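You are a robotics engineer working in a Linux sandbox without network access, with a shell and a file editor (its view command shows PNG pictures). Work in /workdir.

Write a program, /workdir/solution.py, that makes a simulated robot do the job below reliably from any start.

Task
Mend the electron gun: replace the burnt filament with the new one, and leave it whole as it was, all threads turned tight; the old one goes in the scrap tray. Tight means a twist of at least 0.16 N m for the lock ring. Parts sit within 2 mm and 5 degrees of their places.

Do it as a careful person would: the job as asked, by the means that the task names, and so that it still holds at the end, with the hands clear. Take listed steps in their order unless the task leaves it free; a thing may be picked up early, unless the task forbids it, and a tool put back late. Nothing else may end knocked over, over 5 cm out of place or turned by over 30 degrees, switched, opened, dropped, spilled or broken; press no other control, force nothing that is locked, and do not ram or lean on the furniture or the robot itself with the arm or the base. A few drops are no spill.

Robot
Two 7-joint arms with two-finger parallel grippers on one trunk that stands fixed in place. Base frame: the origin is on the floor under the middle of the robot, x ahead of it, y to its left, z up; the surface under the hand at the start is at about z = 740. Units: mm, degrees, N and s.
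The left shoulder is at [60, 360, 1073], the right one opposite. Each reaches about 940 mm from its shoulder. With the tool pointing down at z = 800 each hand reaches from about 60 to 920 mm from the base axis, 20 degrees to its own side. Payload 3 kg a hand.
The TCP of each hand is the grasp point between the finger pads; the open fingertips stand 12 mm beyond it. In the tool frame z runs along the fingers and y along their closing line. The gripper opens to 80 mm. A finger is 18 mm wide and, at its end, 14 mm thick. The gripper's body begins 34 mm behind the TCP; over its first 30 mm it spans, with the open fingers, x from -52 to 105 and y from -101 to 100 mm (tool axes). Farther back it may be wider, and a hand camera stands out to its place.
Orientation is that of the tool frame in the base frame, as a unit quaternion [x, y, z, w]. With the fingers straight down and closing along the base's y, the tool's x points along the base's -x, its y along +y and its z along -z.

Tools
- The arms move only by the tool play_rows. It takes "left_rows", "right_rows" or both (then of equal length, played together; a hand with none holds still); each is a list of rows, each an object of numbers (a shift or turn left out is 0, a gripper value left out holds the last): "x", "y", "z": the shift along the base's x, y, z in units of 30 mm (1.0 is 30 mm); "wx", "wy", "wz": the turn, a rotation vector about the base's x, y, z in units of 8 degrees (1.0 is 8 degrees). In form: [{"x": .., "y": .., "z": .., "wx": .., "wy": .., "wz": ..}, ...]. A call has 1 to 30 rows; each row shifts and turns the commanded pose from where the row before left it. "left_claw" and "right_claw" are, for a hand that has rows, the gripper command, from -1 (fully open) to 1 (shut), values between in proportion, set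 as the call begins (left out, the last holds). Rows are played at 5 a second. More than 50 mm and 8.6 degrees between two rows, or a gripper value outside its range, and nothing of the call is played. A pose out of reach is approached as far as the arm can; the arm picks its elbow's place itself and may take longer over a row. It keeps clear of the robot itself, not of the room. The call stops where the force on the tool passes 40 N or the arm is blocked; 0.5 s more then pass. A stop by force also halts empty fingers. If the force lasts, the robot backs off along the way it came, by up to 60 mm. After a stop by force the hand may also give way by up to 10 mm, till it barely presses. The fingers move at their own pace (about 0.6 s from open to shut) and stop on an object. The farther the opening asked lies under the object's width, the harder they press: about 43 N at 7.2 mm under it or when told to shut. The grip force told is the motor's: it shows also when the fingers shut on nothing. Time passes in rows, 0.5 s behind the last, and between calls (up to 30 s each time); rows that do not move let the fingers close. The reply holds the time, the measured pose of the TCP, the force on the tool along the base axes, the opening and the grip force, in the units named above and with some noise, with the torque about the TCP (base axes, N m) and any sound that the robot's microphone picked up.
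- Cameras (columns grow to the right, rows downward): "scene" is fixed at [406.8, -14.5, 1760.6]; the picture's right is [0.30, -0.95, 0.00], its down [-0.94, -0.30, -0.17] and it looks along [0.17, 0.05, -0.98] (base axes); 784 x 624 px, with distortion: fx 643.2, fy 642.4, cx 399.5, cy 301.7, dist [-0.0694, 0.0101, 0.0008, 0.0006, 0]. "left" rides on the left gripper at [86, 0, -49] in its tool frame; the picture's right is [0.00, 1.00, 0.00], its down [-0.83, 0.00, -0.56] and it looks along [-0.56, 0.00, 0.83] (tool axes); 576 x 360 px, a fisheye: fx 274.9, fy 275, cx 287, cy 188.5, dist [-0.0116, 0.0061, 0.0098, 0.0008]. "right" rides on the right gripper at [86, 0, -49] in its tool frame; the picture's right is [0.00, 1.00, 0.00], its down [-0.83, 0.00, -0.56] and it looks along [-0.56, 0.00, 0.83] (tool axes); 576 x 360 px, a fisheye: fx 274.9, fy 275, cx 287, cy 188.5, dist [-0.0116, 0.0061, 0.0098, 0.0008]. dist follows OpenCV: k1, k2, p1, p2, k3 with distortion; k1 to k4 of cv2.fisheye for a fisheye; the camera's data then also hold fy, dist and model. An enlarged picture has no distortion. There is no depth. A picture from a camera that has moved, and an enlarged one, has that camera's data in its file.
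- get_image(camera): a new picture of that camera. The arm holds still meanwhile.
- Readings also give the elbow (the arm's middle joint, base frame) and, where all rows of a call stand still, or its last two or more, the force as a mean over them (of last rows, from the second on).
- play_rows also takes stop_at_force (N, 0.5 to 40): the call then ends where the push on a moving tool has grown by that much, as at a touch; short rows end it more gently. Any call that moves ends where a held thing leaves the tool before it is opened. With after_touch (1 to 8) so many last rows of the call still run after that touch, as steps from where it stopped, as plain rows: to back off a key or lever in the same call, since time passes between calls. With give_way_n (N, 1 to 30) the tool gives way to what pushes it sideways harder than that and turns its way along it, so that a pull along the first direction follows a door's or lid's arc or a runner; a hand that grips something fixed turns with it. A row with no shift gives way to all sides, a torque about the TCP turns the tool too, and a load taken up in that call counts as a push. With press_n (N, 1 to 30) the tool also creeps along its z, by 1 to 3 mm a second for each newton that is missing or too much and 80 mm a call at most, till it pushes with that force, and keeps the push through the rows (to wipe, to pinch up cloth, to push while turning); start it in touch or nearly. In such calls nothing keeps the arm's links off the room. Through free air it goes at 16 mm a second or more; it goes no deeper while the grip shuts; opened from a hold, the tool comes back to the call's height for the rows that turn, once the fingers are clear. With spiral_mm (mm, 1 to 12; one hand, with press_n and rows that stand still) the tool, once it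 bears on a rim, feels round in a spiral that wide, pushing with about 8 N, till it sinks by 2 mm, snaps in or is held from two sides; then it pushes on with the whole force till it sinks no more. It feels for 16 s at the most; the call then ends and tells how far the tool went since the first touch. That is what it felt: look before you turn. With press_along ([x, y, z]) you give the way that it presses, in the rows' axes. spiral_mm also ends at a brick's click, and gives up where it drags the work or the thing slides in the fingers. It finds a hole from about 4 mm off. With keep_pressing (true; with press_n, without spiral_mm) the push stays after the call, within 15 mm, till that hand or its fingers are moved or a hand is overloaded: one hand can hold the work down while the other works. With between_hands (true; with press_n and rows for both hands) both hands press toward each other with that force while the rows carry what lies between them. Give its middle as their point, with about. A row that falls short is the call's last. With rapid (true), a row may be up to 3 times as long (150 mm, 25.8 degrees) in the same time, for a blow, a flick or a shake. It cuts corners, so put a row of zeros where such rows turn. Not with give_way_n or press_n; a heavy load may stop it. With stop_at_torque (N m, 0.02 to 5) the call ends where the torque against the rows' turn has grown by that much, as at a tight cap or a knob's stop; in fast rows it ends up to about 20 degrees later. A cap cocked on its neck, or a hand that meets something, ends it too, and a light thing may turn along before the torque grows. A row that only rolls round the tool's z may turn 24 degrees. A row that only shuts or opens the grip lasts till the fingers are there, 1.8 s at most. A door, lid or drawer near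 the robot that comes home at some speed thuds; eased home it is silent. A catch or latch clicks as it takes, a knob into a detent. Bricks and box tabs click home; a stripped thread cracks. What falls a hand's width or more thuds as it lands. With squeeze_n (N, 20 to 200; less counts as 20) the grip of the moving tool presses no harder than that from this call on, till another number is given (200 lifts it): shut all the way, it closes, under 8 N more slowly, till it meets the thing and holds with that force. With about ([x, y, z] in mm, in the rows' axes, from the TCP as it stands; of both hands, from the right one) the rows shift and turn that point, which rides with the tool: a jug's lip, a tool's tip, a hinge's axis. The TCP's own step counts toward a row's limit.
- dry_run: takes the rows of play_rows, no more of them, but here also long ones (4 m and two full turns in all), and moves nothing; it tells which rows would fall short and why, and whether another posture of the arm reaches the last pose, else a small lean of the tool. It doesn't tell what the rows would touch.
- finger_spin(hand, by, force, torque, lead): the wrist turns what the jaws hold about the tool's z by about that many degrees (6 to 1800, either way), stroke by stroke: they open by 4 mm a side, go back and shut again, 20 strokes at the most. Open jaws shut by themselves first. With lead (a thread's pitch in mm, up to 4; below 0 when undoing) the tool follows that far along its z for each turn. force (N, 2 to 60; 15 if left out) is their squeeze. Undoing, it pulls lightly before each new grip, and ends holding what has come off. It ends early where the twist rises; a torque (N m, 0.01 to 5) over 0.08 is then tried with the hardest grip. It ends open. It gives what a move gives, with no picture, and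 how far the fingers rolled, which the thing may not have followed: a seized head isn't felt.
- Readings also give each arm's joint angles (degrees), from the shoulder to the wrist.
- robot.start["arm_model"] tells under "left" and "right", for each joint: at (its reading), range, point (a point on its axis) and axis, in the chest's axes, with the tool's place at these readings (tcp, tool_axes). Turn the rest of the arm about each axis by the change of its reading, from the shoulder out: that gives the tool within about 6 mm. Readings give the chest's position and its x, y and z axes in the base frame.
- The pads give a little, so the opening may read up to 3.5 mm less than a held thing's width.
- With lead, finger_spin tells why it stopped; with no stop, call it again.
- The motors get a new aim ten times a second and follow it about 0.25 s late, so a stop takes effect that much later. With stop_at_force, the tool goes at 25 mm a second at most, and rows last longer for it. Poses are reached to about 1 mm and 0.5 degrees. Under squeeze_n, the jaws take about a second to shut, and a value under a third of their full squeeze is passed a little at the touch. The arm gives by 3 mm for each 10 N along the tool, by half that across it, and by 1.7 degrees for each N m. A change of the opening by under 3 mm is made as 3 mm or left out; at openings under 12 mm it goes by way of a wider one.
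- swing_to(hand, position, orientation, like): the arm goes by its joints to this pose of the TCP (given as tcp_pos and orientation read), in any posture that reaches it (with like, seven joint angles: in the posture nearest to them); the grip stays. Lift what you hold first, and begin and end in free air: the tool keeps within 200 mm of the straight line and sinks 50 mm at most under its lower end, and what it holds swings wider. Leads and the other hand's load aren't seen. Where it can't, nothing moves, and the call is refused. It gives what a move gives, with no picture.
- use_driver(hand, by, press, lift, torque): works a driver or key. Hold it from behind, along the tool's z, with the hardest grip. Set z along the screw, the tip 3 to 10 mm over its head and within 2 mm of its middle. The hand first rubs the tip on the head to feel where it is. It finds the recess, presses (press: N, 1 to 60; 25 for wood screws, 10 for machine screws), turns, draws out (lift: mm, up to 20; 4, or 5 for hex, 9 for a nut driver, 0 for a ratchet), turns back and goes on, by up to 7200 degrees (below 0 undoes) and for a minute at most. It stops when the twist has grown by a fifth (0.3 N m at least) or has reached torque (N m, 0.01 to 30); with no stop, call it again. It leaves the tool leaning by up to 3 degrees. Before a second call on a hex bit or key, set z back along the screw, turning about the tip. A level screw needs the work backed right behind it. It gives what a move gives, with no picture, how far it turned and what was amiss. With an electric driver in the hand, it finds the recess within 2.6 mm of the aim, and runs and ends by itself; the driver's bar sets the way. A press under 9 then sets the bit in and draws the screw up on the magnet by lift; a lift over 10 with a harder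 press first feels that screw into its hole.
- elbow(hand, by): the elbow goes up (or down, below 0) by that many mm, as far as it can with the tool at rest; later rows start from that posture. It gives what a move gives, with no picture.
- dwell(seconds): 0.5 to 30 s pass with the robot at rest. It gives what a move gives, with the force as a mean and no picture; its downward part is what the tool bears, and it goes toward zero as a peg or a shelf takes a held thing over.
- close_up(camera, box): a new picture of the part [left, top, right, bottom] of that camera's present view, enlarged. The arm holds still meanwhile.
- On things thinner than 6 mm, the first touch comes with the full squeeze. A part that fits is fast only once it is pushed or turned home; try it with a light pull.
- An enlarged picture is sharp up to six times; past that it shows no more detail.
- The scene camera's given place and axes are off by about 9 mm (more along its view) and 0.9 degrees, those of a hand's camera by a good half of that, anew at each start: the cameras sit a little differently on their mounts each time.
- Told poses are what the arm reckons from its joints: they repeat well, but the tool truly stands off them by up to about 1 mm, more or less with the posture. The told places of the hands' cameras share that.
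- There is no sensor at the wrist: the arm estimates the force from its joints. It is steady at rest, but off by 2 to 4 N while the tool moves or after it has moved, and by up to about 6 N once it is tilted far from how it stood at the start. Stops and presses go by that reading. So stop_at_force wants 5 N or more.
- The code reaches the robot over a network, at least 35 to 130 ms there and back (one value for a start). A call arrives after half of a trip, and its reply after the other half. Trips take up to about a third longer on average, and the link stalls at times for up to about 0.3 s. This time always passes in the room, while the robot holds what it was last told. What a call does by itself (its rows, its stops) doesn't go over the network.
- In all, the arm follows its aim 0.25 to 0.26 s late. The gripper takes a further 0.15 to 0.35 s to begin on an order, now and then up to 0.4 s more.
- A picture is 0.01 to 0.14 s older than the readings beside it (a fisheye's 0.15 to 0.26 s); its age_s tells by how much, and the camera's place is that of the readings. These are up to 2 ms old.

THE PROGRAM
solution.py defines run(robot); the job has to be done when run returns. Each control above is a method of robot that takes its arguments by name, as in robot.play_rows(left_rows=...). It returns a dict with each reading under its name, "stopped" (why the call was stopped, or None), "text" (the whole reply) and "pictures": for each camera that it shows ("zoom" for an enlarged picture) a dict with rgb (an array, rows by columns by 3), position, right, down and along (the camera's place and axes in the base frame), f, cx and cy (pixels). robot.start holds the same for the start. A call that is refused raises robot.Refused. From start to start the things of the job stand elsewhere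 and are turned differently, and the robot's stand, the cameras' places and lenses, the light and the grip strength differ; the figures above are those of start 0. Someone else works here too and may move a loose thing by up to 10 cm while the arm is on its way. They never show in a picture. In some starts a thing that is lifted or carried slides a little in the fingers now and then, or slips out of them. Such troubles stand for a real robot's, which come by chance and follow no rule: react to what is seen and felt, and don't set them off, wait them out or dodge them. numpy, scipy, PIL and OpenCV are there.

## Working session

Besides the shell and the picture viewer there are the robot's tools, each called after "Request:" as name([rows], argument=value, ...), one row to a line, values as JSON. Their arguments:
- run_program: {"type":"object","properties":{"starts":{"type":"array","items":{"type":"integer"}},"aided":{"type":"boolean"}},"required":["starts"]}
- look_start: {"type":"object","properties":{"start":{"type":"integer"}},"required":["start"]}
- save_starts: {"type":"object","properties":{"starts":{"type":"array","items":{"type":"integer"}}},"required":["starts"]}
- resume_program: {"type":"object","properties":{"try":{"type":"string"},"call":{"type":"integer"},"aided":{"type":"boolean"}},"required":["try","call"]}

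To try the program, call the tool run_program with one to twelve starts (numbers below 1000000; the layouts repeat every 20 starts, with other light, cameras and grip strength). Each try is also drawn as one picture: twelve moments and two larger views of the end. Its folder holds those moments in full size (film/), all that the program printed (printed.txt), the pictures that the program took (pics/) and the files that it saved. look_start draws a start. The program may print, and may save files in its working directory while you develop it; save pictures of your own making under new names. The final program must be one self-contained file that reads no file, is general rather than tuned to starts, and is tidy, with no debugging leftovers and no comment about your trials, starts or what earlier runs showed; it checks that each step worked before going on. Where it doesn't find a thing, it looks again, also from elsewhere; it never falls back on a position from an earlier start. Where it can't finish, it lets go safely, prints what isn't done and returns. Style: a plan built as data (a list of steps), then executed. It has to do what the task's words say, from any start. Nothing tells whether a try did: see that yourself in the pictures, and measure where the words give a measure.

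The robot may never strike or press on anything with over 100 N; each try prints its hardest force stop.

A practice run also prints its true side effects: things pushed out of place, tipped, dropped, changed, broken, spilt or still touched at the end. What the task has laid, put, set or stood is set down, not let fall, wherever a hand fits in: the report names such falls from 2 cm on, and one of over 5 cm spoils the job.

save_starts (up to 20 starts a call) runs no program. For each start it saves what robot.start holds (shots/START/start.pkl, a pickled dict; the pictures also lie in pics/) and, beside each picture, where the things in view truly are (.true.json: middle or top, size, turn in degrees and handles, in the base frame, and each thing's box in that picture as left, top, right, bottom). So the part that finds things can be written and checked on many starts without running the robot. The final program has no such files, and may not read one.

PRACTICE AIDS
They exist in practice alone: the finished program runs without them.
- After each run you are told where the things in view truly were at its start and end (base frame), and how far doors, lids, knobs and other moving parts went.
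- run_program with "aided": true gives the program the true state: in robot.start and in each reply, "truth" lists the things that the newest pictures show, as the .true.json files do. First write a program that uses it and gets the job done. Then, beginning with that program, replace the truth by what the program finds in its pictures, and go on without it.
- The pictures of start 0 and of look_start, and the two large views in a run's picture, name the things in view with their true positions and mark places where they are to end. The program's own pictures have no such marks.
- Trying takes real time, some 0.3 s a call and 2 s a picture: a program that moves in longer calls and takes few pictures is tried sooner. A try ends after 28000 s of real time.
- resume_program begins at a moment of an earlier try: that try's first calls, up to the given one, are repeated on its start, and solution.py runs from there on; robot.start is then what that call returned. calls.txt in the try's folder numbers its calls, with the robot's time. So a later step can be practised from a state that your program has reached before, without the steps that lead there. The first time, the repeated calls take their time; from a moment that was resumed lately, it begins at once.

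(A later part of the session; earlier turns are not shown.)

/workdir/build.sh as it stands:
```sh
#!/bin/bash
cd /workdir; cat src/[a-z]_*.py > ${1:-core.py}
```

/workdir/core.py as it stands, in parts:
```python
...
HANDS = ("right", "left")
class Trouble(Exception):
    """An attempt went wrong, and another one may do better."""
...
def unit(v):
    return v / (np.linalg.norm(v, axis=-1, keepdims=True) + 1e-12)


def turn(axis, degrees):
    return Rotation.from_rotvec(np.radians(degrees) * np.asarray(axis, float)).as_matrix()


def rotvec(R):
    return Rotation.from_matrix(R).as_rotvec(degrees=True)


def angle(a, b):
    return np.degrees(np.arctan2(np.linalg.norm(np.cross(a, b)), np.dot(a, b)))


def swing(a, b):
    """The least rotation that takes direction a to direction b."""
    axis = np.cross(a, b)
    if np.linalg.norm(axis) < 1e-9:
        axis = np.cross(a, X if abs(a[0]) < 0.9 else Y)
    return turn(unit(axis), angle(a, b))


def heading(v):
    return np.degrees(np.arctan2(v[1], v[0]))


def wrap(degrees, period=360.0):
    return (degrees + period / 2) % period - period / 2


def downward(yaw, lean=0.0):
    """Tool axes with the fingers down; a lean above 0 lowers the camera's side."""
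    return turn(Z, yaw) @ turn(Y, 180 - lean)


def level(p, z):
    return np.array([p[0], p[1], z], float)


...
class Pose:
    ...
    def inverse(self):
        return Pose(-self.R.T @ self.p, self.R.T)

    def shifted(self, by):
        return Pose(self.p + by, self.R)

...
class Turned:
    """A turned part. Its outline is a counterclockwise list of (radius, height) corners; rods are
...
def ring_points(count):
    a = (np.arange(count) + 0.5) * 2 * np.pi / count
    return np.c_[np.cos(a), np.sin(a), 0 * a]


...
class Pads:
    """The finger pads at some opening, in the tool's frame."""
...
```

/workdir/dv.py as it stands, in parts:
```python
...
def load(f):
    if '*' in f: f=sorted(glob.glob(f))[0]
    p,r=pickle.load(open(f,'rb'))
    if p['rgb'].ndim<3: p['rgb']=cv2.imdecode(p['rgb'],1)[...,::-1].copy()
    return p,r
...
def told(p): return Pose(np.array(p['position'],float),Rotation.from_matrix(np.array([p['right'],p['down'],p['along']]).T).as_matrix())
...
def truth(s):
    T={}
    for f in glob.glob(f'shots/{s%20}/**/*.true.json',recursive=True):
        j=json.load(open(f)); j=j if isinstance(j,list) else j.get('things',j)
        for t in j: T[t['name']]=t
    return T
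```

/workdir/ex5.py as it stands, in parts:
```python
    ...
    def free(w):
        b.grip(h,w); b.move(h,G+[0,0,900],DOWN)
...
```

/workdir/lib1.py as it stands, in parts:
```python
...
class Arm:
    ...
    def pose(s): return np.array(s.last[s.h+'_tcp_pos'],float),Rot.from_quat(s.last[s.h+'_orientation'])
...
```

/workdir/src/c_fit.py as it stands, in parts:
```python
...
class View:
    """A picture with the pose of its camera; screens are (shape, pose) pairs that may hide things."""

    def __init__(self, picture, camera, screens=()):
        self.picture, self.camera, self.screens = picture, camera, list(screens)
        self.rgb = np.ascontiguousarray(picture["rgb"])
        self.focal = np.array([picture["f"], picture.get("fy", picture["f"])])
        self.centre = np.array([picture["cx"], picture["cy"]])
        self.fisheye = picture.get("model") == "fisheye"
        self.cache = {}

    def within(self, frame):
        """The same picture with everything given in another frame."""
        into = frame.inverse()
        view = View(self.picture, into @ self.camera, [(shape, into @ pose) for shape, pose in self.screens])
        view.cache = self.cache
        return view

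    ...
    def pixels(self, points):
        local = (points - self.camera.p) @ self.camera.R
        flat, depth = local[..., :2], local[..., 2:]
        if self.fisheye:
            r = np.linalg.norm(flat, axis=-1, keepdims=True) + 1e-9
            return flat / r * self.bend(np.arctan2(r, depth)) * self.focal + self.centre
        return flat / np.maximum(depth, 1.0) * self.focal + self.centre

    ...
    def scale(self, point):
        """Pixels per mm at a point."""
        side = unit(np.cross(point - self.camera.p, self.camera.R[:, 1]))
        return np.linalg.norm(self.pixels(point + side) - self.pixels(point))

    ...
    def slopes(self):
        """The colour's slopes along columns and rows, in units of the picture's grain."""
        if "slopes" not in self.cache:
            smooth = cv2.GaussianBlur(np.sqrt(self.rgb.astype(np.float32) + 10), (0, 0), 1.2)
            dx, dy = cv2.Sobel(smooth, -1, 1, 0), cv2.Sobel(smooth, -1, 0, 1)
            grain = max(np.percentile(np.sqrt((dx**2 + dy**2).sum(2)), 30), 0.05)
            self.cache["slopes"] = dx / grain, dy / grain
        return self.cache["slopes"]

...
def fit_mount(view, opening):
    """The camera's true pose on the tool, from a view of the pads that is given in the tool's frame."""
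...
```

View /workdir/tmp/a.png

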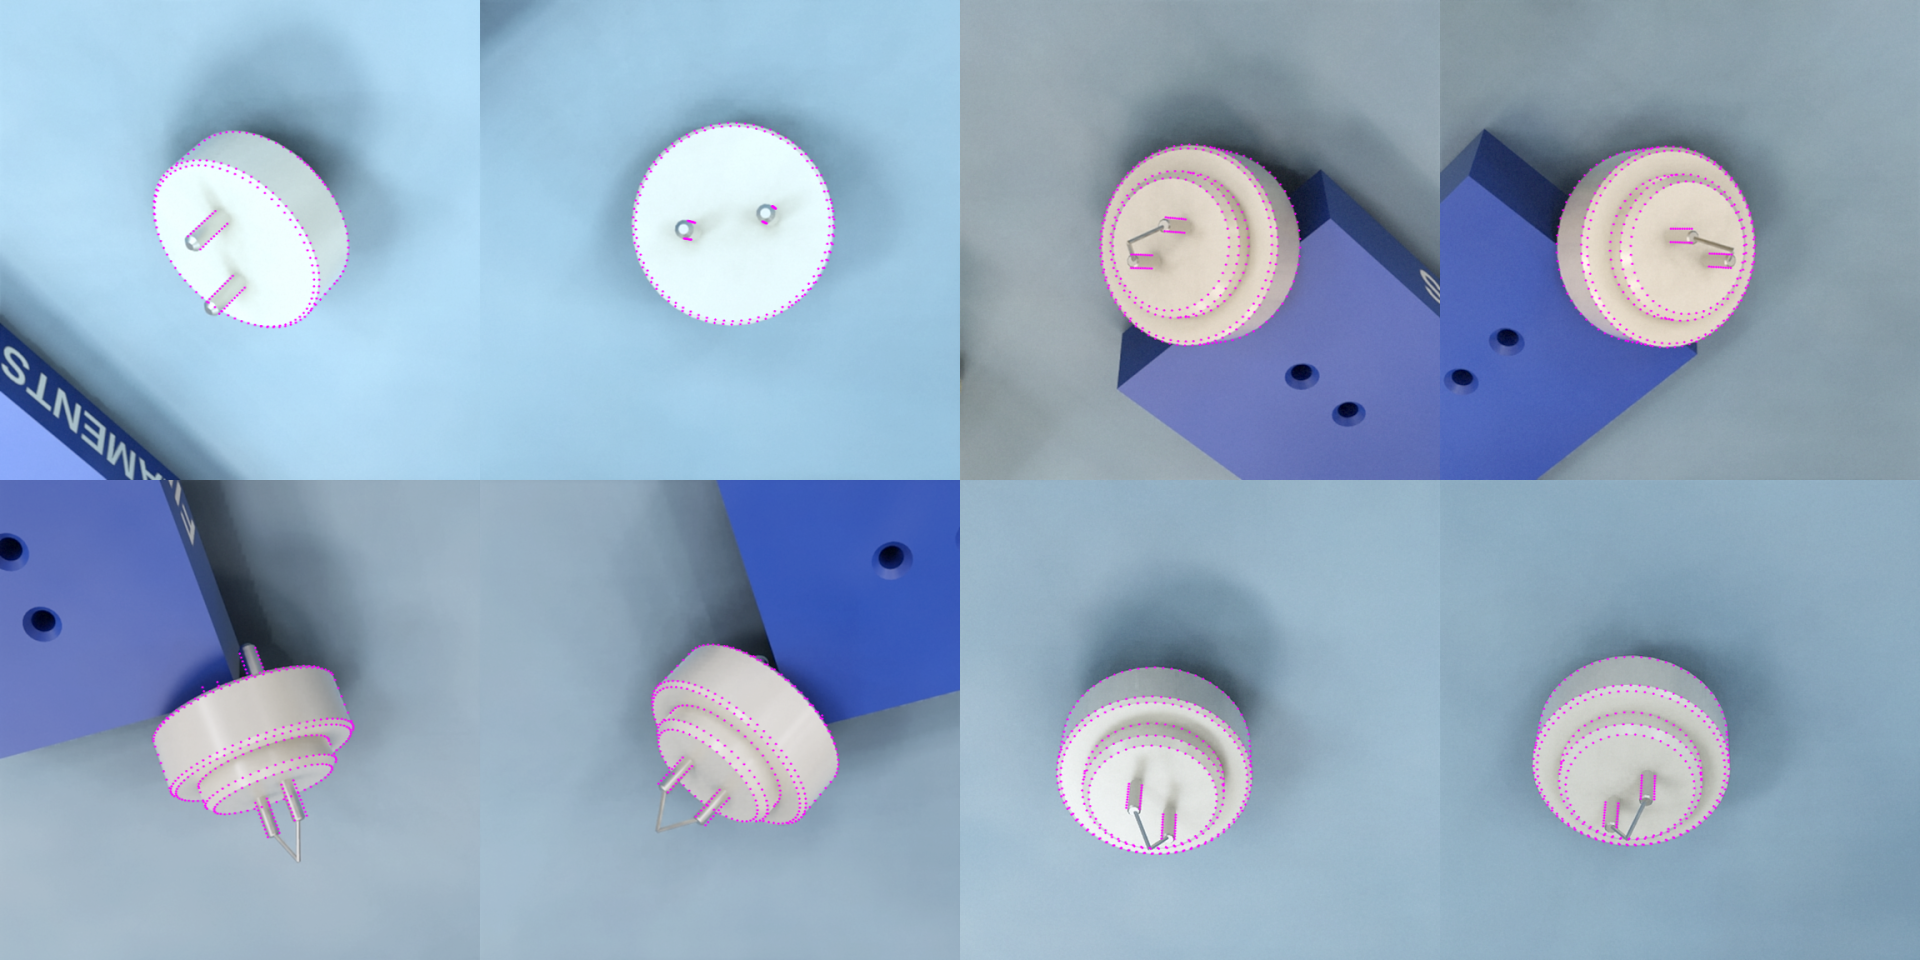

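```bash
cd /workdir
cat > src/d_parts.py <<'EOF'
# ---------------------------------------------------------------- the parts

@dataclass(frozen=True)
class Colour:
    """Bounds on how much brighter, warmer and greener than the mat a thing looks, as log ratios."""
    bright: tuple
    warm: tuple
    green: tuple

    def matches(self, tints):
        low, high = np.array([self.bright, self.warm, self.green]).T
        return ((tints > low) & (tints < high)).all(-1)


MAT = Colour((-0.9, 0.5), (-0.2, 0.12), (-0.08, 0.08))
RED = Colour((-2.0, 0.5), (0.7, 4.0), (-2.0, -0.2))
YELLOW = Colour((-1.6, 0.8), (0.55, 4.0), (0.12, 2.0))
BLUE = Colour((-1.5, 0.5), (-3.0, -0.25), (-1.0, -0.08))
PALE = Colour((-0.35, 1.0), (0.12, 0.6), (-0.12, 0.12))
GREY = Colour((-0.8, 1.0), (0.1, 0.6), (-0.12, 0.12))
DARK = Colour((-3.0, -0.6), (0.0, 1.0), (-0.2, 0.25))


@dataclass(frozen=True, eq=False)
class Part:
    name: str
    shape: Turned
    colour: Colour
    seat: float             # height of its foot over the socket when it is home
    entry: float            # from this height over its seat on, the gun guides it
    band: float             # height over its foot at which it is gripped
    width: float            # its diameter there
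    depth: float            # how far beyond the TCP that band is held
    spare: float = 0.0      # how far the fingertips may pass its foot on the gun
    pitch: float = 0.0      # of its thread
    two_sided: bool = False

    @property
    def opening(self):
        return 2 * self.shape.radius + 14


GUN_HEIGHT = 84.0           # from the table to the socket
GUN = Turned([(0, -74), (50, -74), (50, -60.5), (21, -60.5), (21, 0), (0, 0)])
SOCKET = Turned([(0, -1), (22, -1), (21.3, 0), (0, 0)], bores=[(-5.5, 2.6, 0), (5.5, 2.6, 0)])
FILAMENT = Turned([(0, 0), (13.5, 0), (14, 0.5), (14, 8.4), (13.4, 9), (10, 9), (10, 12), (9, 13), (0, 13)],
                  rods=[(-5.5, 1.2, -7, 0), (5.5, 1.2, -7, 0), (-3.5, 0.9, 13, 19), (3.5, 0.9, 13, 19)])

NEW_FILAMENT = Part("new filament", FILAMENT, PALE, seat=0, entry=6.5, band=4.5, width=28, depth=9)
BURNT_FILAMENT = Part("burnt filament", FILAMENT, DARK, seat=0, entry=6.5, band=4.5, width=28, depth=9)
SPACER = Part("spacer ring",
              Turned([(11.3, 0), (15.2, 0), (16, 0.8), (16, 8.2), (15.2, 9), (11.3, 9), (10.5, 8.2), (10.5, 0.8)]),
              YELLOW, seat=9, entry=2.5, band=4.5, width=32, depth=8.5, spare=7, two_sided=True)
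CUP = Part("grid cup",
           Turned([(17, 0), (22, 0), (22, 2.8), (19, 2.8), (19, 25), (18.2, 26), (0.9, 31), (0.9, 29), (17, 24)]),
           GREY, seat=0, entry=7, band=14, width=38, depth=6)
RING = Part("lock ring",
            Turned([(23.6, 0), (26, 0), (27, 0.6), (27, 14.4), (26, 16), (19.75, 16), (19.75, 12.5), (23.6, 12.5)]),
            YELLOW, seat=-9, entry=7, band=8, width=54, depth=5.5, spare=10, pitch=1.5)
COVER = Part("dust cover",
             Turned([(20, 0), (22.5, 0), (22.5, 27.5), (21, 29), (0, 29), (0, 26.5), (20, 26.5)]),
             RED, seat=7, entry=8, band=14, width=45, depth=4)


EOF
cat > src/e_table.py <<'EOF'
# ---------------------------------------------------------------- the table

TRAY_SIZE, TRAY_HEIGHT, TRAY_FLOOR = np.array([120.0, 90.0]), 26.0, 4.0


def disc(radius):
    ticks = np.arange(-int(radius), int(radius) + 1)
    return (np.hypot(*np.meshgrid(ticks, ticks)) <= radius).astype(np.float32)


def largest(mask):
    labels, count = ndimage.label(mask)
    return labels == 1 + np.argmax(np.bincount(labels.ravel(), minlength=2)[1:])


class Survey:
    """What some overviews show of the table, on a grid of cells."""

    CELL = 3.0
    CORNER = np.array([150.0, -600.0])
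    PLACES = CORNER + CELL * np.moveaxis(np.indices((300, 440)), 0, -1)

    def __init__(self, views, z):
        self.views, self.z = views, z
        self.usable = [self.usable_pixels(view) for view in views]
        self.tints = [self.tints_of(view, usable) for view, usable in zip(views, self.usable)]

    @staticmethod
    def usable_pixels(view):
        """The pixels within the lens's circle that lie above the hand's own fingers."""
        rows, columns = np.indices(view.rgb.shape[:2])
        _, tool = view.screens[0]
        fingertips = view.pixels(tool([Pads.FRONT, 0, 18]))[1]
        return (rows < fingertips) & (np.hypot(columns - view.centre[0], rows - view.centre[1]) < view.focal[0])

    @staticmethod
    def tints_of(view, usable):
        r, g, b = np.moveaxis(np.log(cv2.GaussianBlur(view.rgb.astype(np.float32), (0, 0), 1) + 8), -1, 0)
        tints = np.dstack([(r + g + b) / 3, r - b, g - (r + b) / 2])
        bluish = usable & (tints[..., 1] < np.percentile(tints[usable, 1], 50))
        tints -= np.median(tints[bluish], 0)
        mat = (usable & MAT.matches(tints)).astype(np.float32)
        weight = cv2.GaussianBlur(mat, (0, 0), 20)[..., None]
        return tints - cv2.GaussianBlur(tints * mat[..., None], (0, 0), 20) / (weight + 0.02)

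    def share(self, colour, height):
        """For each cell, the share of the views that show a colour at some height over it."""
        points = np.dstack([self.PLACES, np.full(self.PLACES.shape[:2], self.z + height)])
        hits = seen = 0.0
        for view, usable, tints in zip(self.views, self.usable, self.tints):
            masks = np.dstack([usable & colour.matches(tints), usable]).astype(np.float32)
            found = cv2.remap(masks, view.pixels(points).astype(np.float32), None, cv2.INTER_LINEAR)
            hits, seen = hits + found[..., 0], seen + found[..., 1]
        return hits / np.maximum(seen, 1)

    def spots(self, colour, radius, height, allowed=True):
        """(score, place) of the round spots of a colour, the clearest first."""
        share = self.share(colour, height).astype(np.float32)
        inner, middle, outer = (cv2.filter2D(share, -1, disc(r / self.CELL)) for r in (radius, radius + 7, radius + 16))
        areas = [disc(r / self.CELL).sum() for r in (radius, radius + 7, radius + 16)]
        score = (inner / areas[0] - (outer - middle) / (areas[2] - areas[1])) * allowed
        found = []
        while score.max() > 0.15 and len(found) < 4:
            place = self.PLACES[np.unravel_index(score.argmax(), score.shape)]
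            found.append((score.max(), level(place, self.z)))
            score[self.distance(place) < radius + 15] = 0
        return found

    def distance(self, place):
        return np.linalg.norm(self.PLACES - place[:2], axis=-1)

    def tray(self):
        """The scrap tray's pose, with its x along the long side."""
        mask = ndimage.binary_fill_holes(largest(ndimage.binary_opening(self.share(YELLOW, 16) > 0.6)))
        if not 0.6 < mask.sum() * self.CELL**2 / TRAY_SIZE.prod() < 1.5:
            raise Trouble("the scrap tray is not in sight")
        centre, (length, breadth), yaw = cv2.minAreaRect(self.PLACES[mask].astype(np.float32))
        return Pose(level(centre, self.z), turn(Z, yaw + 90 * (length < breadth)))


class Table:
    """The free mat, and how high the gun's stand and the other things on it rise."""

    def __init__(self, survey, gun):
        self.survey, self.z, self.tray = survey, survey.z, survey.tray()
        self.free = largest(ndimage.binary_opening(survey.share(MAT, 0) > 0.2))
        from_gun = survey.distance(gun)
        taken = ~self.free & (np.cumsum(self.free, 0) > 10) & (self.over_tray(Survey.PLACES) > 8)
        holder = taken & (survey.share(BLUE, 10) > 0.3)
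        other = ndimage.binary_opening(taken & ~holder & (from_gun > 98))
        labels, _ = ndimage.label(other)
        self.tall = other & (np.bincount(labels.ravel())[labels] * Survey.CELL**2 > 80**2)
        # The leaflet is the only tall thing, and it leans away from the robot.
        lean = 3 * Survey.CELL * ndimage.maximum_filter1d(np.cumsum(self.tall, 0), 21, axis=1)
        self.loose = other & ~self.tall
        self.heights = np.select([from_gun < 26, from_gun < 52, self.tall, holder, taken & (from_gun <= 98)],
                                 [GUN_HEIGHT, 24, np.minimum(lean, 270), 14, 11])

    def over_tray(self, points):
        """How far points lie outside the tray's outline (below 0: inside it)."""
        return (np.abs((points[..., :2] - self.tray.p[:2]) @ self.tray.R[:2, :2]) - TRAY_SIZE / 2).max(-1)

    def explain(self, place, radius):
        """Strikes the loose thing at some place from the map, now that it is known for a part."""
        near = self.loose & (self.survey.distance(place) < radius)
        self.loose, self.free = self.loose & ~near, self.free | near

    def ground(self, points):
        """The height of whatever lies under some points."""
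        i, j = np.clip(np.round((points[..., :2] - Survey.CORNER) / Survey.CELL).astype(int),
                       0, np.array(self.free.shape) - 1).T
        outside = self.over_tray(points)
        tray = np.select([outside < -7, outside < 3], [TRAY_FLOOR, TRAY_HEIGHT])
        return self.z + np.maximum(np.maximum(self.heights[i, j], 30 * self.loose[i, j]), tray)


EOF
./build.sh; cat > t10.py <<'EOF'
from dv import *
import time
ims=[]
for s in range(20):
    T=truth(s); st=pickle.load(open(f'shots/{s}/start.pkl','rb')); t0=time.time()
    vs=[View(st['pictures'][h],told(st['pictures'][h]),[(Pads(80),Pose(np.array(st[h+'_tcp_pos']),downward(0)))]) for h in HANDS]
    S=Survey(vs,740.); g=S.spots(RED,22,120)
    try: tb=Table(S,g[0][1])
    except Trouble as e: print(s,e); continue
    f=S.spots(PALE,14,13,~ndimage.binary_erosion(tb.tall,iterations=4)&(S.distance(g[0][1])>45))
    e=lambda p,n:(p[:2]-T[n]['centre'][:2]) if n in T else None
    print(s,'gun',[round(a,2) for a,_ in g],e(g[0][1],'dust cover'),'tray',e(tb.tray.p,'scrap tray'),round(wrap(heading(tb.tray.R[:,0])-T.get('scrap tray',{'yaw':0})['yaw'],180)),'fil',[round(a,2) for a,_ in f],f and e(f[0][1],'new filament'),round(time.time()-t0,1))
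    h=(tb.ground(S.PLACES.reshape(-1,2))-740).reshape(tb.free.shape)
    im=cv2.applyColorMap((np.sqrt(h/270)*255).astype('uint8'),cv2.COLORMAP_TURBO); im[tb.free&(h==0)]=255; ims.append(im[::-1,::-1])
while len(ims)%4: ims.append(ims[0]*0)
cv2.imwrite('tmp/a.png',np.vstack([np.hstack(ims[k:k+4]) for k in range(0,len(ims),4)]))
EOF
python t10.py | sed 's/np.float32//g;s/np.float64//g'
```

```text
0 gun [(0.71), (0.41), (0.29), (0.26)] [-2. -1.] tray [ 0.87 -0.92] 0 fil [(0.98), (0.63), (0.62), (0.62)] [ 0. -3.] 0.6
1 gun [(0.59), (0.41), (0.23)] [-4.  4.] tray None 73 fil [(0.9), (0.88), (0.67), (0.62)] [-1. -1.] 0.6
2 gun [(0.69), (0.29), (0.22), (0.21)] [-5. 17.] tray [-3.49  6.91] 0 fil [(0.62), (0.58), (0.56), (0.52)] [ -67. -503.] 0.5
3 gun [(0.62), (0.25), (0.22), (0.19)] [ 0. -2.] tray [-2.97 -3.56] -1 fil [(0.91), (0.62), (0.59), (0.58)] [-2. -2.] 0.5
4 gun [(0.81), (0.43), (0.26)] [ 0. -7.] tray [  6.18 -18.31] -3 fil [(0.78), (0.75), (0.7), (0.64)] [ 262. -487.] 0.6
5 gun [(0.61), (0.37), (0.36), (0.3)] [ 2. -9.] tray [ 3.72 -3.05] 0 fil [(0.76), (0.74), (0.63), (0.63)] [336.  57.] 0.5
6 gun [(0.85), (0.22), (0.2), (0.18)] [-3. -3.] tray [4.  0.5] 0 fil [(0.86), (0.68), (0.66), (0.64)] [-1. -6.] 0.5
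7 gun [(0.79), (0.28), (0.17), (0.16)] [-3. -4.] tray [-4.12 -5.17] 0 fil [(0.88), (0.79), (0.64), (0.63)] [-4. -4.] 0.4
8 gun [(0.69), (0.41), (0.26), (0.17)] [6. 0.] tray [ 8.3  -0.86] 0 fil [(0.99), (0.64), (0.63), (0.62)] [ 8. -1.] 0.4
9 gun [(0.66), (0.27), (0.2), (0.19)] [-2.  0.] tray [-2.87  1.87] 0 fil [(0.81), (0.7), (0.68), (0.64)] [413. 410.] 0.4
10 gun [(0.75), (0.16)] [-6. -8.] tray None -71 fil [(0.73), (0.7), (0.64), (0.63)] [-86. 771.] 0.4
11 gun [(0.68), (0.24)] [-1. -1.] tray [2.45 0.37] 0 fil [(0.98), (0.63), (0.63), (0.6)] [1. 1.] 0.4
12 gun [(0.82), (0.31), (0.2), (0.16)] [-9. -1.] tray [-5.67 -1.62] 1 fil [(0.64), (0.6), (0.57), (0.57)] [  89. -625.] 0.3
13 gun [(0.62), (0.56), (0.32), (0.29)] [-18. -24.] tray [-6.09 -6.11] -2 fil [(1.0), (0.77), (0.59), (0.59)] [-7. -4.] 0.4
14 gun [(0.88), (0.27), (0.17), (0.16)] [-6. -1.] tray [-2.78  0.67] 0 fil [(1.0), (0.72), (0.71), (0.67)] [-5. -3.] 0.4
15 gun [(0.79), (0.31), (0.3), (0.24)] [-6. 10.] tray [-5.5  7.5] 0 fil [(0.85), (0.65), (0.64), (0.63)] [-4.  9.] 0.4
16 gun [(0.82), (0.29), (0.23), (0.18)] [1. 7.] tray [6.12 4.66] 1 fil [(0.88), (0.87), (0.63), (0.63)] [5. 3.] 0.4
17 gun [(0.45), (0.37), (0.35), (0.26)] [  9. -10.] tray [1.78 1.63] 0 fil [(0.99), (0.7), (0.61), (0.61)] [-6.  2.] 0.4
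18 gun [(0.84), (0.35), (0.2), (0.19)] [-9. -1.] tray [-6.5 -4.5] 1 fil [(1.0), (0.64), (0.63), (0.63)] [-8. -3.] 0.3
19 gun [(0.73), (0.31), (0.18), (0.17)] [-6.  2.] tray [-5.15  0.45] -1 fil [(1.0), (0.62), (0.55), (0.54)] [-11.   2.] 0.4
```

View /workdir/tmp/a.png

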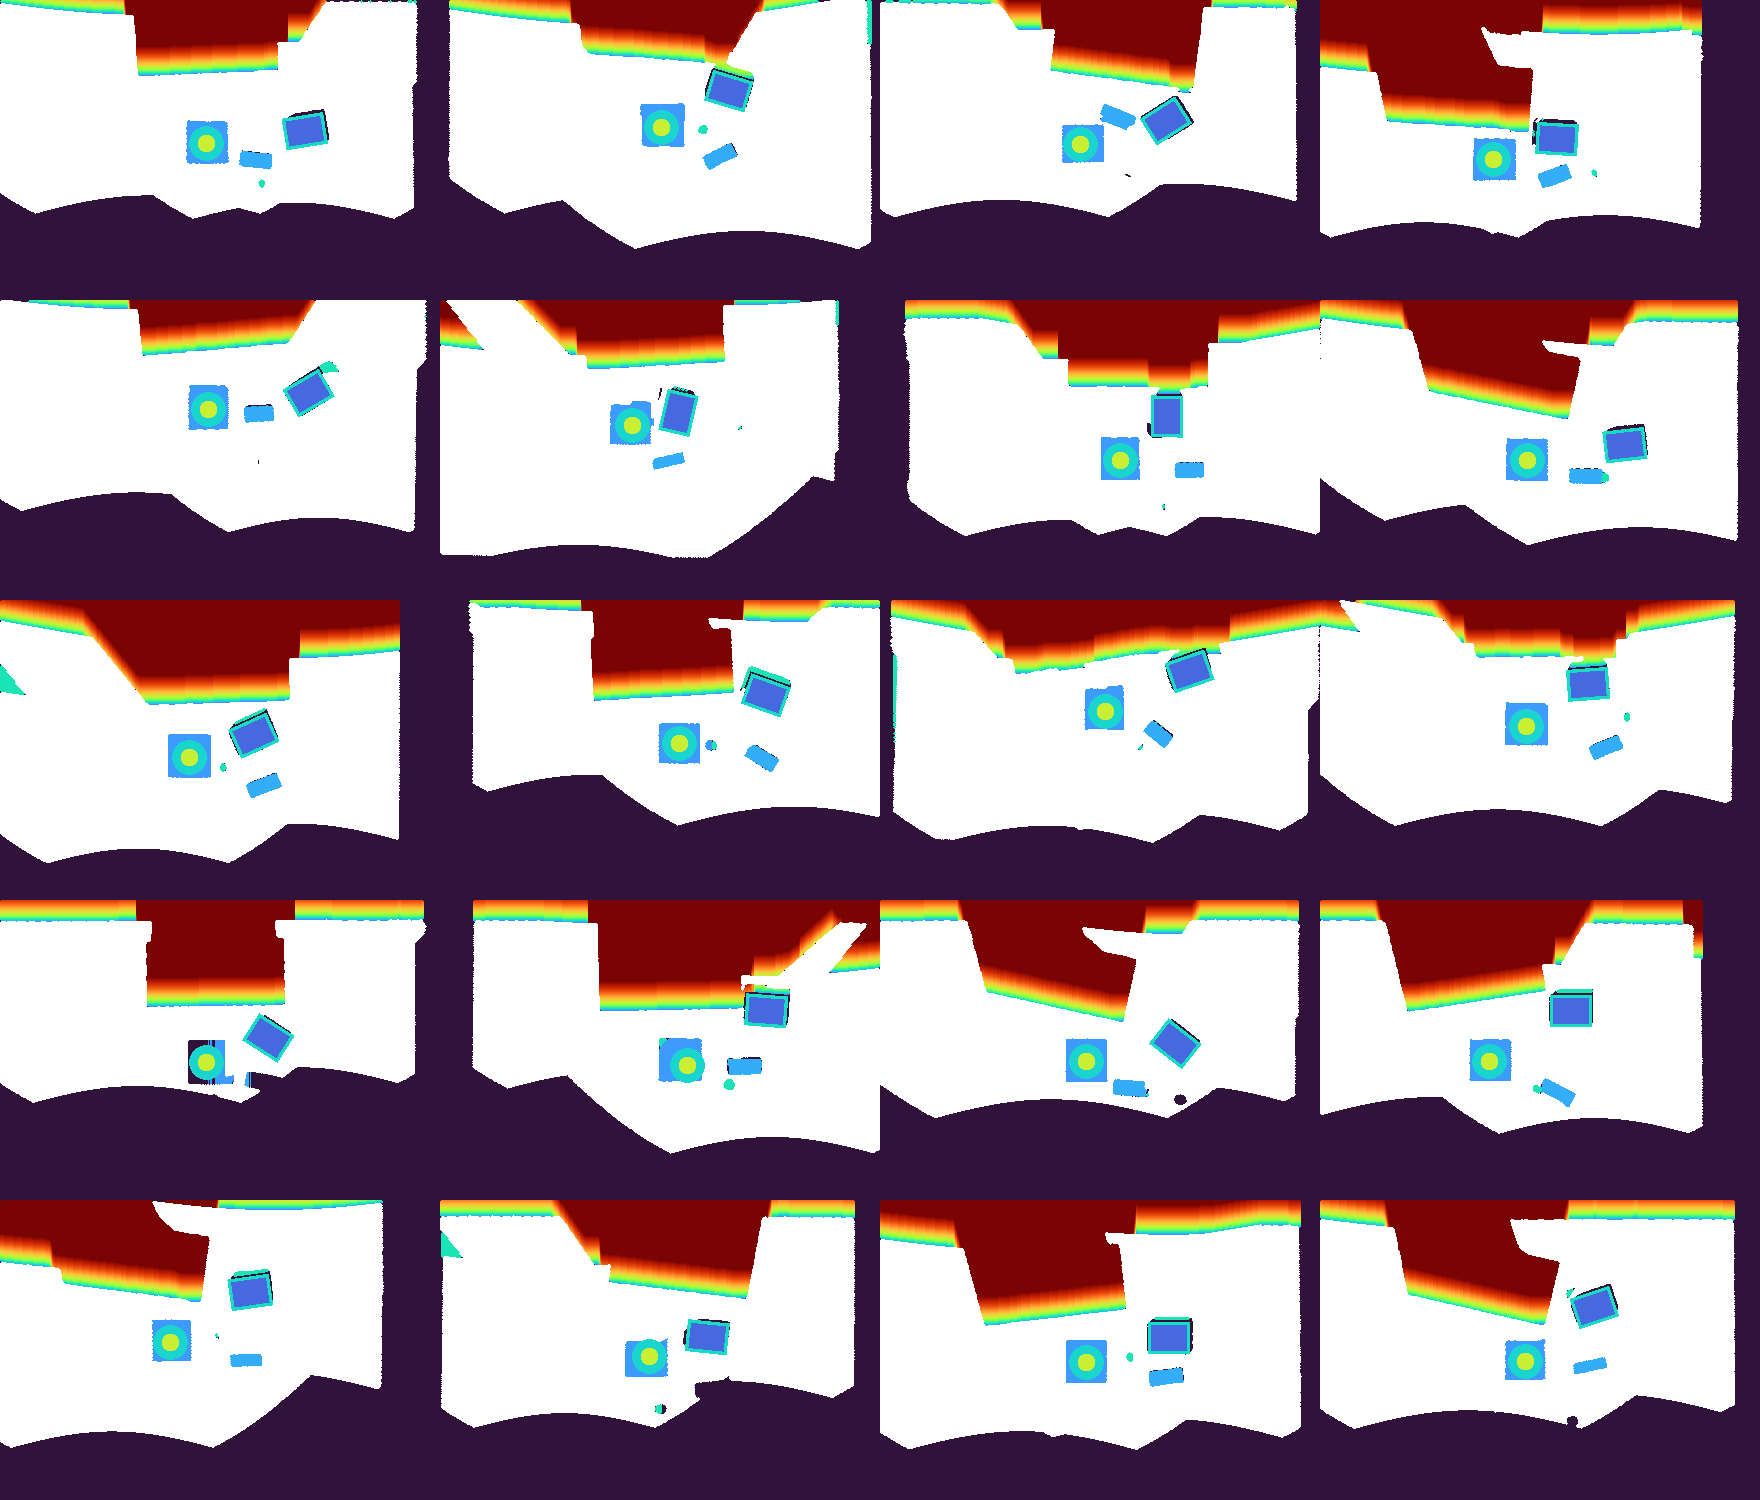

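```bash
cd /workdir && python - <<'EOF'
s=open('src/e_table.py').read()
s=s.replace("""        taken = ~self.free & (np.cumsum(self.free, 0) > 10) & (self.over_tray(Survey.PLACES) > 8)
""","""        outline = cv2.convexHull(cv2.findNonZero(self.free.astype(np.uint8)))
        self.top = cv2.fillConvexPoly(np.zeros(self.free.shape, np.uint8), outline, 1) > 0
        taken = ~self.free & (np.cumsum(self.top, 0) > 2) & (self.over_tray(Survey.PLACES) > 8)
""")
s=s.replace("""    def ground(self, points):""","""    def likely_places(self, part, others):
        \"\"\"Where something of a part's colour and size lies, apart from some other things.\"\"\"
        allowed = ndimage.binary_erosion(self.top, iterations=4) & ~ndimage.binary_erosion(self.tall, iterations=2)
        for place, radius in others:
            allowed &= self.survey.distance(place) > radius
        return [place for _, place in self.survey.spots(part.colour, part.shape.radius, 13, allowed)]

    def room(self):
        \"\"\"For each cell, how far the free mat reaches round it; tall things count as nearer.\"\"\"
        free = np.pad(self.free & (self.over_tray(Survey.PLACES) > 3), 1)
        return np.minimum(Survey.CELL * ndimage.distance_transform_edt(free)[1:-1, 1:-1],
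                          Survey.CELL * ndimage.distance_transform_edt(self.heights < 60) - 70)

    def ground(self, points):""")
open('src/e_table.py','w').write(s)
EOF
cat > src/f_arm.py <<'EOF'
# ---------------------------------------------------------------- the arms

HIGH = 1080.0               # the TCP's height for moves over everything
WRIST, WRIST_OFFSET, ARM_LENGTH = 207.0, 88.0, 719.0
ROLL_MIDDLE, ROLL_RANGE = -45.0, 164.0


def finger_points(opening):
    return np.array([(x, side * (opening / 2 + y), z) for side in (-1, 1) for x in (-9, 0, 9)
                     for y, z in ((0, 12), (7, 12), (14, 12), (0, -5), (18, -5), (28, -18))])


BODY_POINTS = np.concatenate(
    [[(x, y, -34) for x in np.linspace(-52, 105, 9) for y in np.linspace(-101, 101, 11) if x < 55 or abs(y) < 65]]
    + [ring_points(12) * 70 - Z * z for z in (110, 170, 230)])


def told_camera(picture):
    axes = np.array([picture["right"], picture["down"], picture["along"]]).T
    return Pose(np.array(picture["position"], float), Rotation.from_matrix(axes).as_matrix())


def row_between(a, b):
    step = np.r_[(b.p - a.p) / 30, rotvec(b.R @ a.R.T) / 8]
    return dict(zip(("x", "y", "z", "wx", "wy", "wz"), step.tolist()))


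class Arm:
    """One arm with its camera. aim is the pose that it was last sent to."""

    def __init__(self, robot, hand, readings):
        self.robot, self.hand, self.readings = robot, hand, readings
        self.side = 1 if hand == "left" else -1
        self.shoulder = np.add(readings["chest position"], readings["arm_model"][hand]["point"][1])
        self.rest = Pose(np.array([380, 520 * self.side, HIGH]), downward(0))
        self.aim = self.tcp
        self.lens = readings["pictures"][hand]
        self.told_mount = self.tcp.inverse() @ told_camera(self.lens)
        self.mount = None

    @property
    def tcp(self):
        return Pose(np.array(self.readings[self.hand + "_tcp_pos"], float),
                    Rotation.from_quat(self.readings[self.hand + "_orientation"]).as_matrix())

    @property
    def opening(self):
        return self.readings[self.hand + "_gripper_width"]

    def call(self, control, **arguments):
        try:
            reply = getattr(self.robot, control)(**arguments)
        except self.robot.Refused as refusal:
            raise Trouble(f"{control} was refused: {refusal}") from refusal
        self.readings.update(reply)
        return reply

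    def bearing(self, pose):
        return heading(pose.p - WRIST * pose.axis - self.shoulder)

    def spare_reach(self, pose):
        """How much farther the arm could stretch at a pose."""
        span = pose.p - WRIST * pose.axis - self.shoulder
        along = span @ pose.axis
        return ARM_LENGTH - np.hypot(along, np.linalg.norm(span - along * pose.axis) - WRIST_OFFSET)

    def reaches(self, place):
        return self.spare_reach(Pose(place + 15 * Z, downward(0))) > 15

    def spare_roll(self, pose):
        """About how far the last joint is from its limits at a pose."""
        roll = self.side * (heading(pose.R[:, 1]) - 90 - self.bearing(pose))
        return ROLL_RANGE - abs(wrap(roll - ROLL_MIDDLE))

    def leg(self, start, goal, step, turn_step=8.0):
        """Evenly spaced poses up to a goal, rolling the way round that the last joint allows."""
        lean = swing(start.axis, goal.axis)
        twist = rotvec((lean @ start.R).T @ goal.R)[2]
        roll = (self.readings[self.hand + "_joint angles"][6] - ROLL_MIDDLE
                - self.side * (twist + wrap(self.bearing(goal) - self.bearing(start))))
        twist += self.side * (roll - wrap(roll))
        turned = np.hypot(angle(start.axis, goal.axis), twist)
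        count = max(1, int(np.ceil(max(np.linalg.norm(goal.p - start.p) / step, turned / turn_step))))
        return [Pose(start.p + t * (goal.p - start.p), turn(rotvec(lean), t) @ start.R @ turn(Z, t * twist))
                for t in np.arange(1, count + 1) / count]

    def can_reach(self, goal):
        over = Pose(level(goal.p, max(goal.p[2], self.aim.p[2])), goal.R)
        poses = [self.aim] + self.leg(self.aim, over, 150, 30) + [goal]
        reply = self.robot.dry_run(**{self.hand + "_rows": list(map(row_between, poses, poses[1:]))})
        return "short" not in reply["text"]

    def play(self, poses, settle=False, **options):
        """Moves through some poses. Tells whether a touch that was asked for ended the move."""
        poses = list(poses) + poses[-1:] * 2 * settle
        rows = list(map(row_between, [self.aim] + poses, poses))
        for first in range(0, len(rows), 30):
            stopped = self.call("play_rows", **{self.hand + "_rows": rows[first:first + 30]}, **options)["stopped"]
            if stopped:
                self.aim = self.tcp
                if "as much as was asked" in stopped:
                    return True
                raise Trouble(stopped)
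        goal, reached = poses[-1], self.tcp
        lag, twist = reached.p - goal.p, rotvec(reached.R @ goal.R.T)
        if np.linalg.norm(lag) > 6 or np.linalg.norm(twist) > 4:
            self.aim = reached
            raise Trouble(f"the {self.hand} hand fell short of its aim")
        self.aim = Pose(goal.p + 0.3 * lag, turn(twist, 0.3) @ goal.R)
        return False

    def move(self, goal, step=40.0, **options):
        return self.play(self.leg(self.aim, goal, step), **options)

    def rise(self, by, step=20.0, **options):
        return self.move(self.aim.shifted(Z * by), step, **options)

    def feel(self, goal, force=8.0):
        """Moves slowly, and slower yet at the end, until it is at a goal or touches something."""
        way = goal.p - self.aim.p
        near = goal.shifted(-unit(way) * min(8, np.linalg.norm(way)))
        return self.play(self.leg(self.aim, near, 4) + self.leg(near, goal, 1.2), stop_at_force=force)

    def grip(self, opening):
        self.call("play_rows", squeeze_n=40,
                  **{self.hand + "_rows": [{"x": 0.0}], self.hand + "_claw": 1 - opening / 40})

    def spin(self, **arguments):
        """Turns what lies between the fingers, and tells why that stopped."""
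        stopped = self.call("finger_spin", hand=self.hand, **arguments)["stopped"]
        self.aim = self.tcp
        return stopped or ""

    def view(self, picture, screens=()):
        tool = told_camera(picture) @ self.told_mount.inverse()
        return View(picture, tool @ (self.mount or self.told_mount), [(Pads(self.opening), tool), *screens])

    def overview(self):
        return self.view(self.call("get_image", camera=self.hand)["pictures"][self.hand])

    def close_up(self, point, radius, screens=()):
        whole = View(self.lens, self.tcp @ (self.mount or self.told_mount))
        size = np.array(whole.rgb.shape[1::-1])
        half = np.clip(radius * whole.scale(point), 48, size[1] / 2)
        centre = np.clip(whole.pixels(point), half, size - half)
        reply = self.call("close_up", camera=self.hand, box=np.r_[centre - half, centre + half].tolist())
        return self.view(reply["pictures"]["zoom"], screens)

    def calibrate(self):
        """Finds how the camera sits on the tool."""
        self.grip(30)
        view = self.close_up(self.tcp.p, 44)
        fit = fit_mount(view.within(view.tool), self.opening)
        if fit.share < 0.5:
            raise Trouble(f"the {self.hand} camera does not show its finger pads clearly")
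        self.mount = fit.pose


EOF
python - <<'EOF'
s=open('/workdir/src/c_fit.py').read()
s=s.replace('''    """A picture with the pose of its camera; screens are (shape, pose) pairs that may hide things."""''','''    """A hand camera's picture. Screens are (shape, pose) pairs that may hide things, the pads first."""''')
s=s.replace('''    def within(self, frame):''','''    @property
    def tool(self):
        return self.screens[0][1]

    def within(self, frame):''')
open('/workdir/src/c_fit.py','w').write(s)
s=open('/workdir/src/e_table.py').read()
s=s.replace('''        _, tool = view.screens[0]
        fingertips = view.pixels(tool([Pads.FRONT, 0, 18]))[1]''','''        fingertips = view.pixels(view.tool([Pads.FRONT, 0, 18]))[1]''')
open('/workdir/src/e_table.py','w').write(s)
EOF
cat > solution.py <<'EOF'
def run(robot):
    for rows in ([{'x':1.0}],[{'x':5.0},{'x':8.0},{'z':-3.0}],[{'wz':-7.0},{'wz':-7.0},{'wz':-7.0}],[{'wx':8.0},{'z':-9.0}],[{'y':14.0}]):
        r=robot.dry_run(right_rows=rows); print(rows,{k:v for k,v in r.items()},'\n')
EOF
```

```text
(no output)
```

Request:
run_program(starts=[0])

```text
start 0: the program ran to its end; ended at 1 s after 5 calls; force stops 0; side effects: none; picture: runs/012_start0/film.png
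truly, at the start (base frame, mm): new filament middle [495.0, -60.0, 751.0], turned 58.0 degrees; dust cover middle [620.0, 100.0, 846.0], turned -90.0 degrees; lock ring middle [620.0, 100.0, 823.0], turned -90.0 degrees; gun scrap top [654.0, -195.0, 744.0], turned -81.0 degrees; scrap tray middle [654.0, -195.0, 753.0], turned -81.0 degrees; filament holder middle [567.0, -46.0, 747.0], turned -97.0 degrees
truly, at the end (base frame, mm): new filament middle [495.0, -60.0, 751.0], turned 58.0 degrees; dust cover middle [620.0, 100.0, 846.0], turned -90.0 degrees; lock ring middle [620.0, 100.0, 823.0], turned -90.0 degrees; gun scrap top [654.0, -195.0, 744.0], turned -81.0 degrees; scrap tray middle [654.0, -195.0, 753.0], turned -81.0 degrees; filament holder middle [567.0, -46.0, 747.0], turned -97.0 degrees
[{'x': 1.0}] {'stopped': None, 'text': 'every row is in reach', 'every row is in reach': '', 'pictures': {}} 

[{'x': 5.0}, {'x': 8.0}, {'z': -3.0}] {'stopped': None, 'text': 'right hand would fall short: row 2, 3 (row 2: the arm is stretched; short by 142.0 mm and 0.0 degrees; no clear posture reaches the last pose from here)', 'right hand would fall short': 'row 2, 3 (row 2: the arm is stretched; short by 142.0 mm and 0.0 degrees; no clear posture reaches the last pose from here)', 'pictures': {}} 

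[{'wz': -7.0}, {'wz': -7.0}, {'wz': -7.0}] {'stopped': None, 'text': 'right hand would fall short: row 3 (row 3: joint 7 at its end (1 is at the shoulder); short by 0.0 mm and 23.0 degrees; another posture of the arm reaches the last pose)', 'right hand would fall short': 'row 3 (row 3: joint 7 at its end (1 is at the shoulder); short by 0.0 mm and 23.0 degrees; another posture of the arm reaches the last pose)', 'pictures': {}} 

[{'wx': 8.0}, {'z': -9.0}] {'stopped': None, 'text': 'every row is in reach', 'every row is in reach': '', 'pictures': {}} 

[{'y': 14.0}] {'stopped': None, 'text': 'right hand would fall short: row 1 (row 1: the arm would meet the other arm; short by 127.0 mm and 0.0 degrees; no clear posture reaches the last pose from here)', 'right hand would fall short': 'row 1 (row 1: the arm would meet the other arm; short by 127.0 mm and 0.0 degrees; no clear posture reaches the last pose from here)', 'pictures': {}}
```

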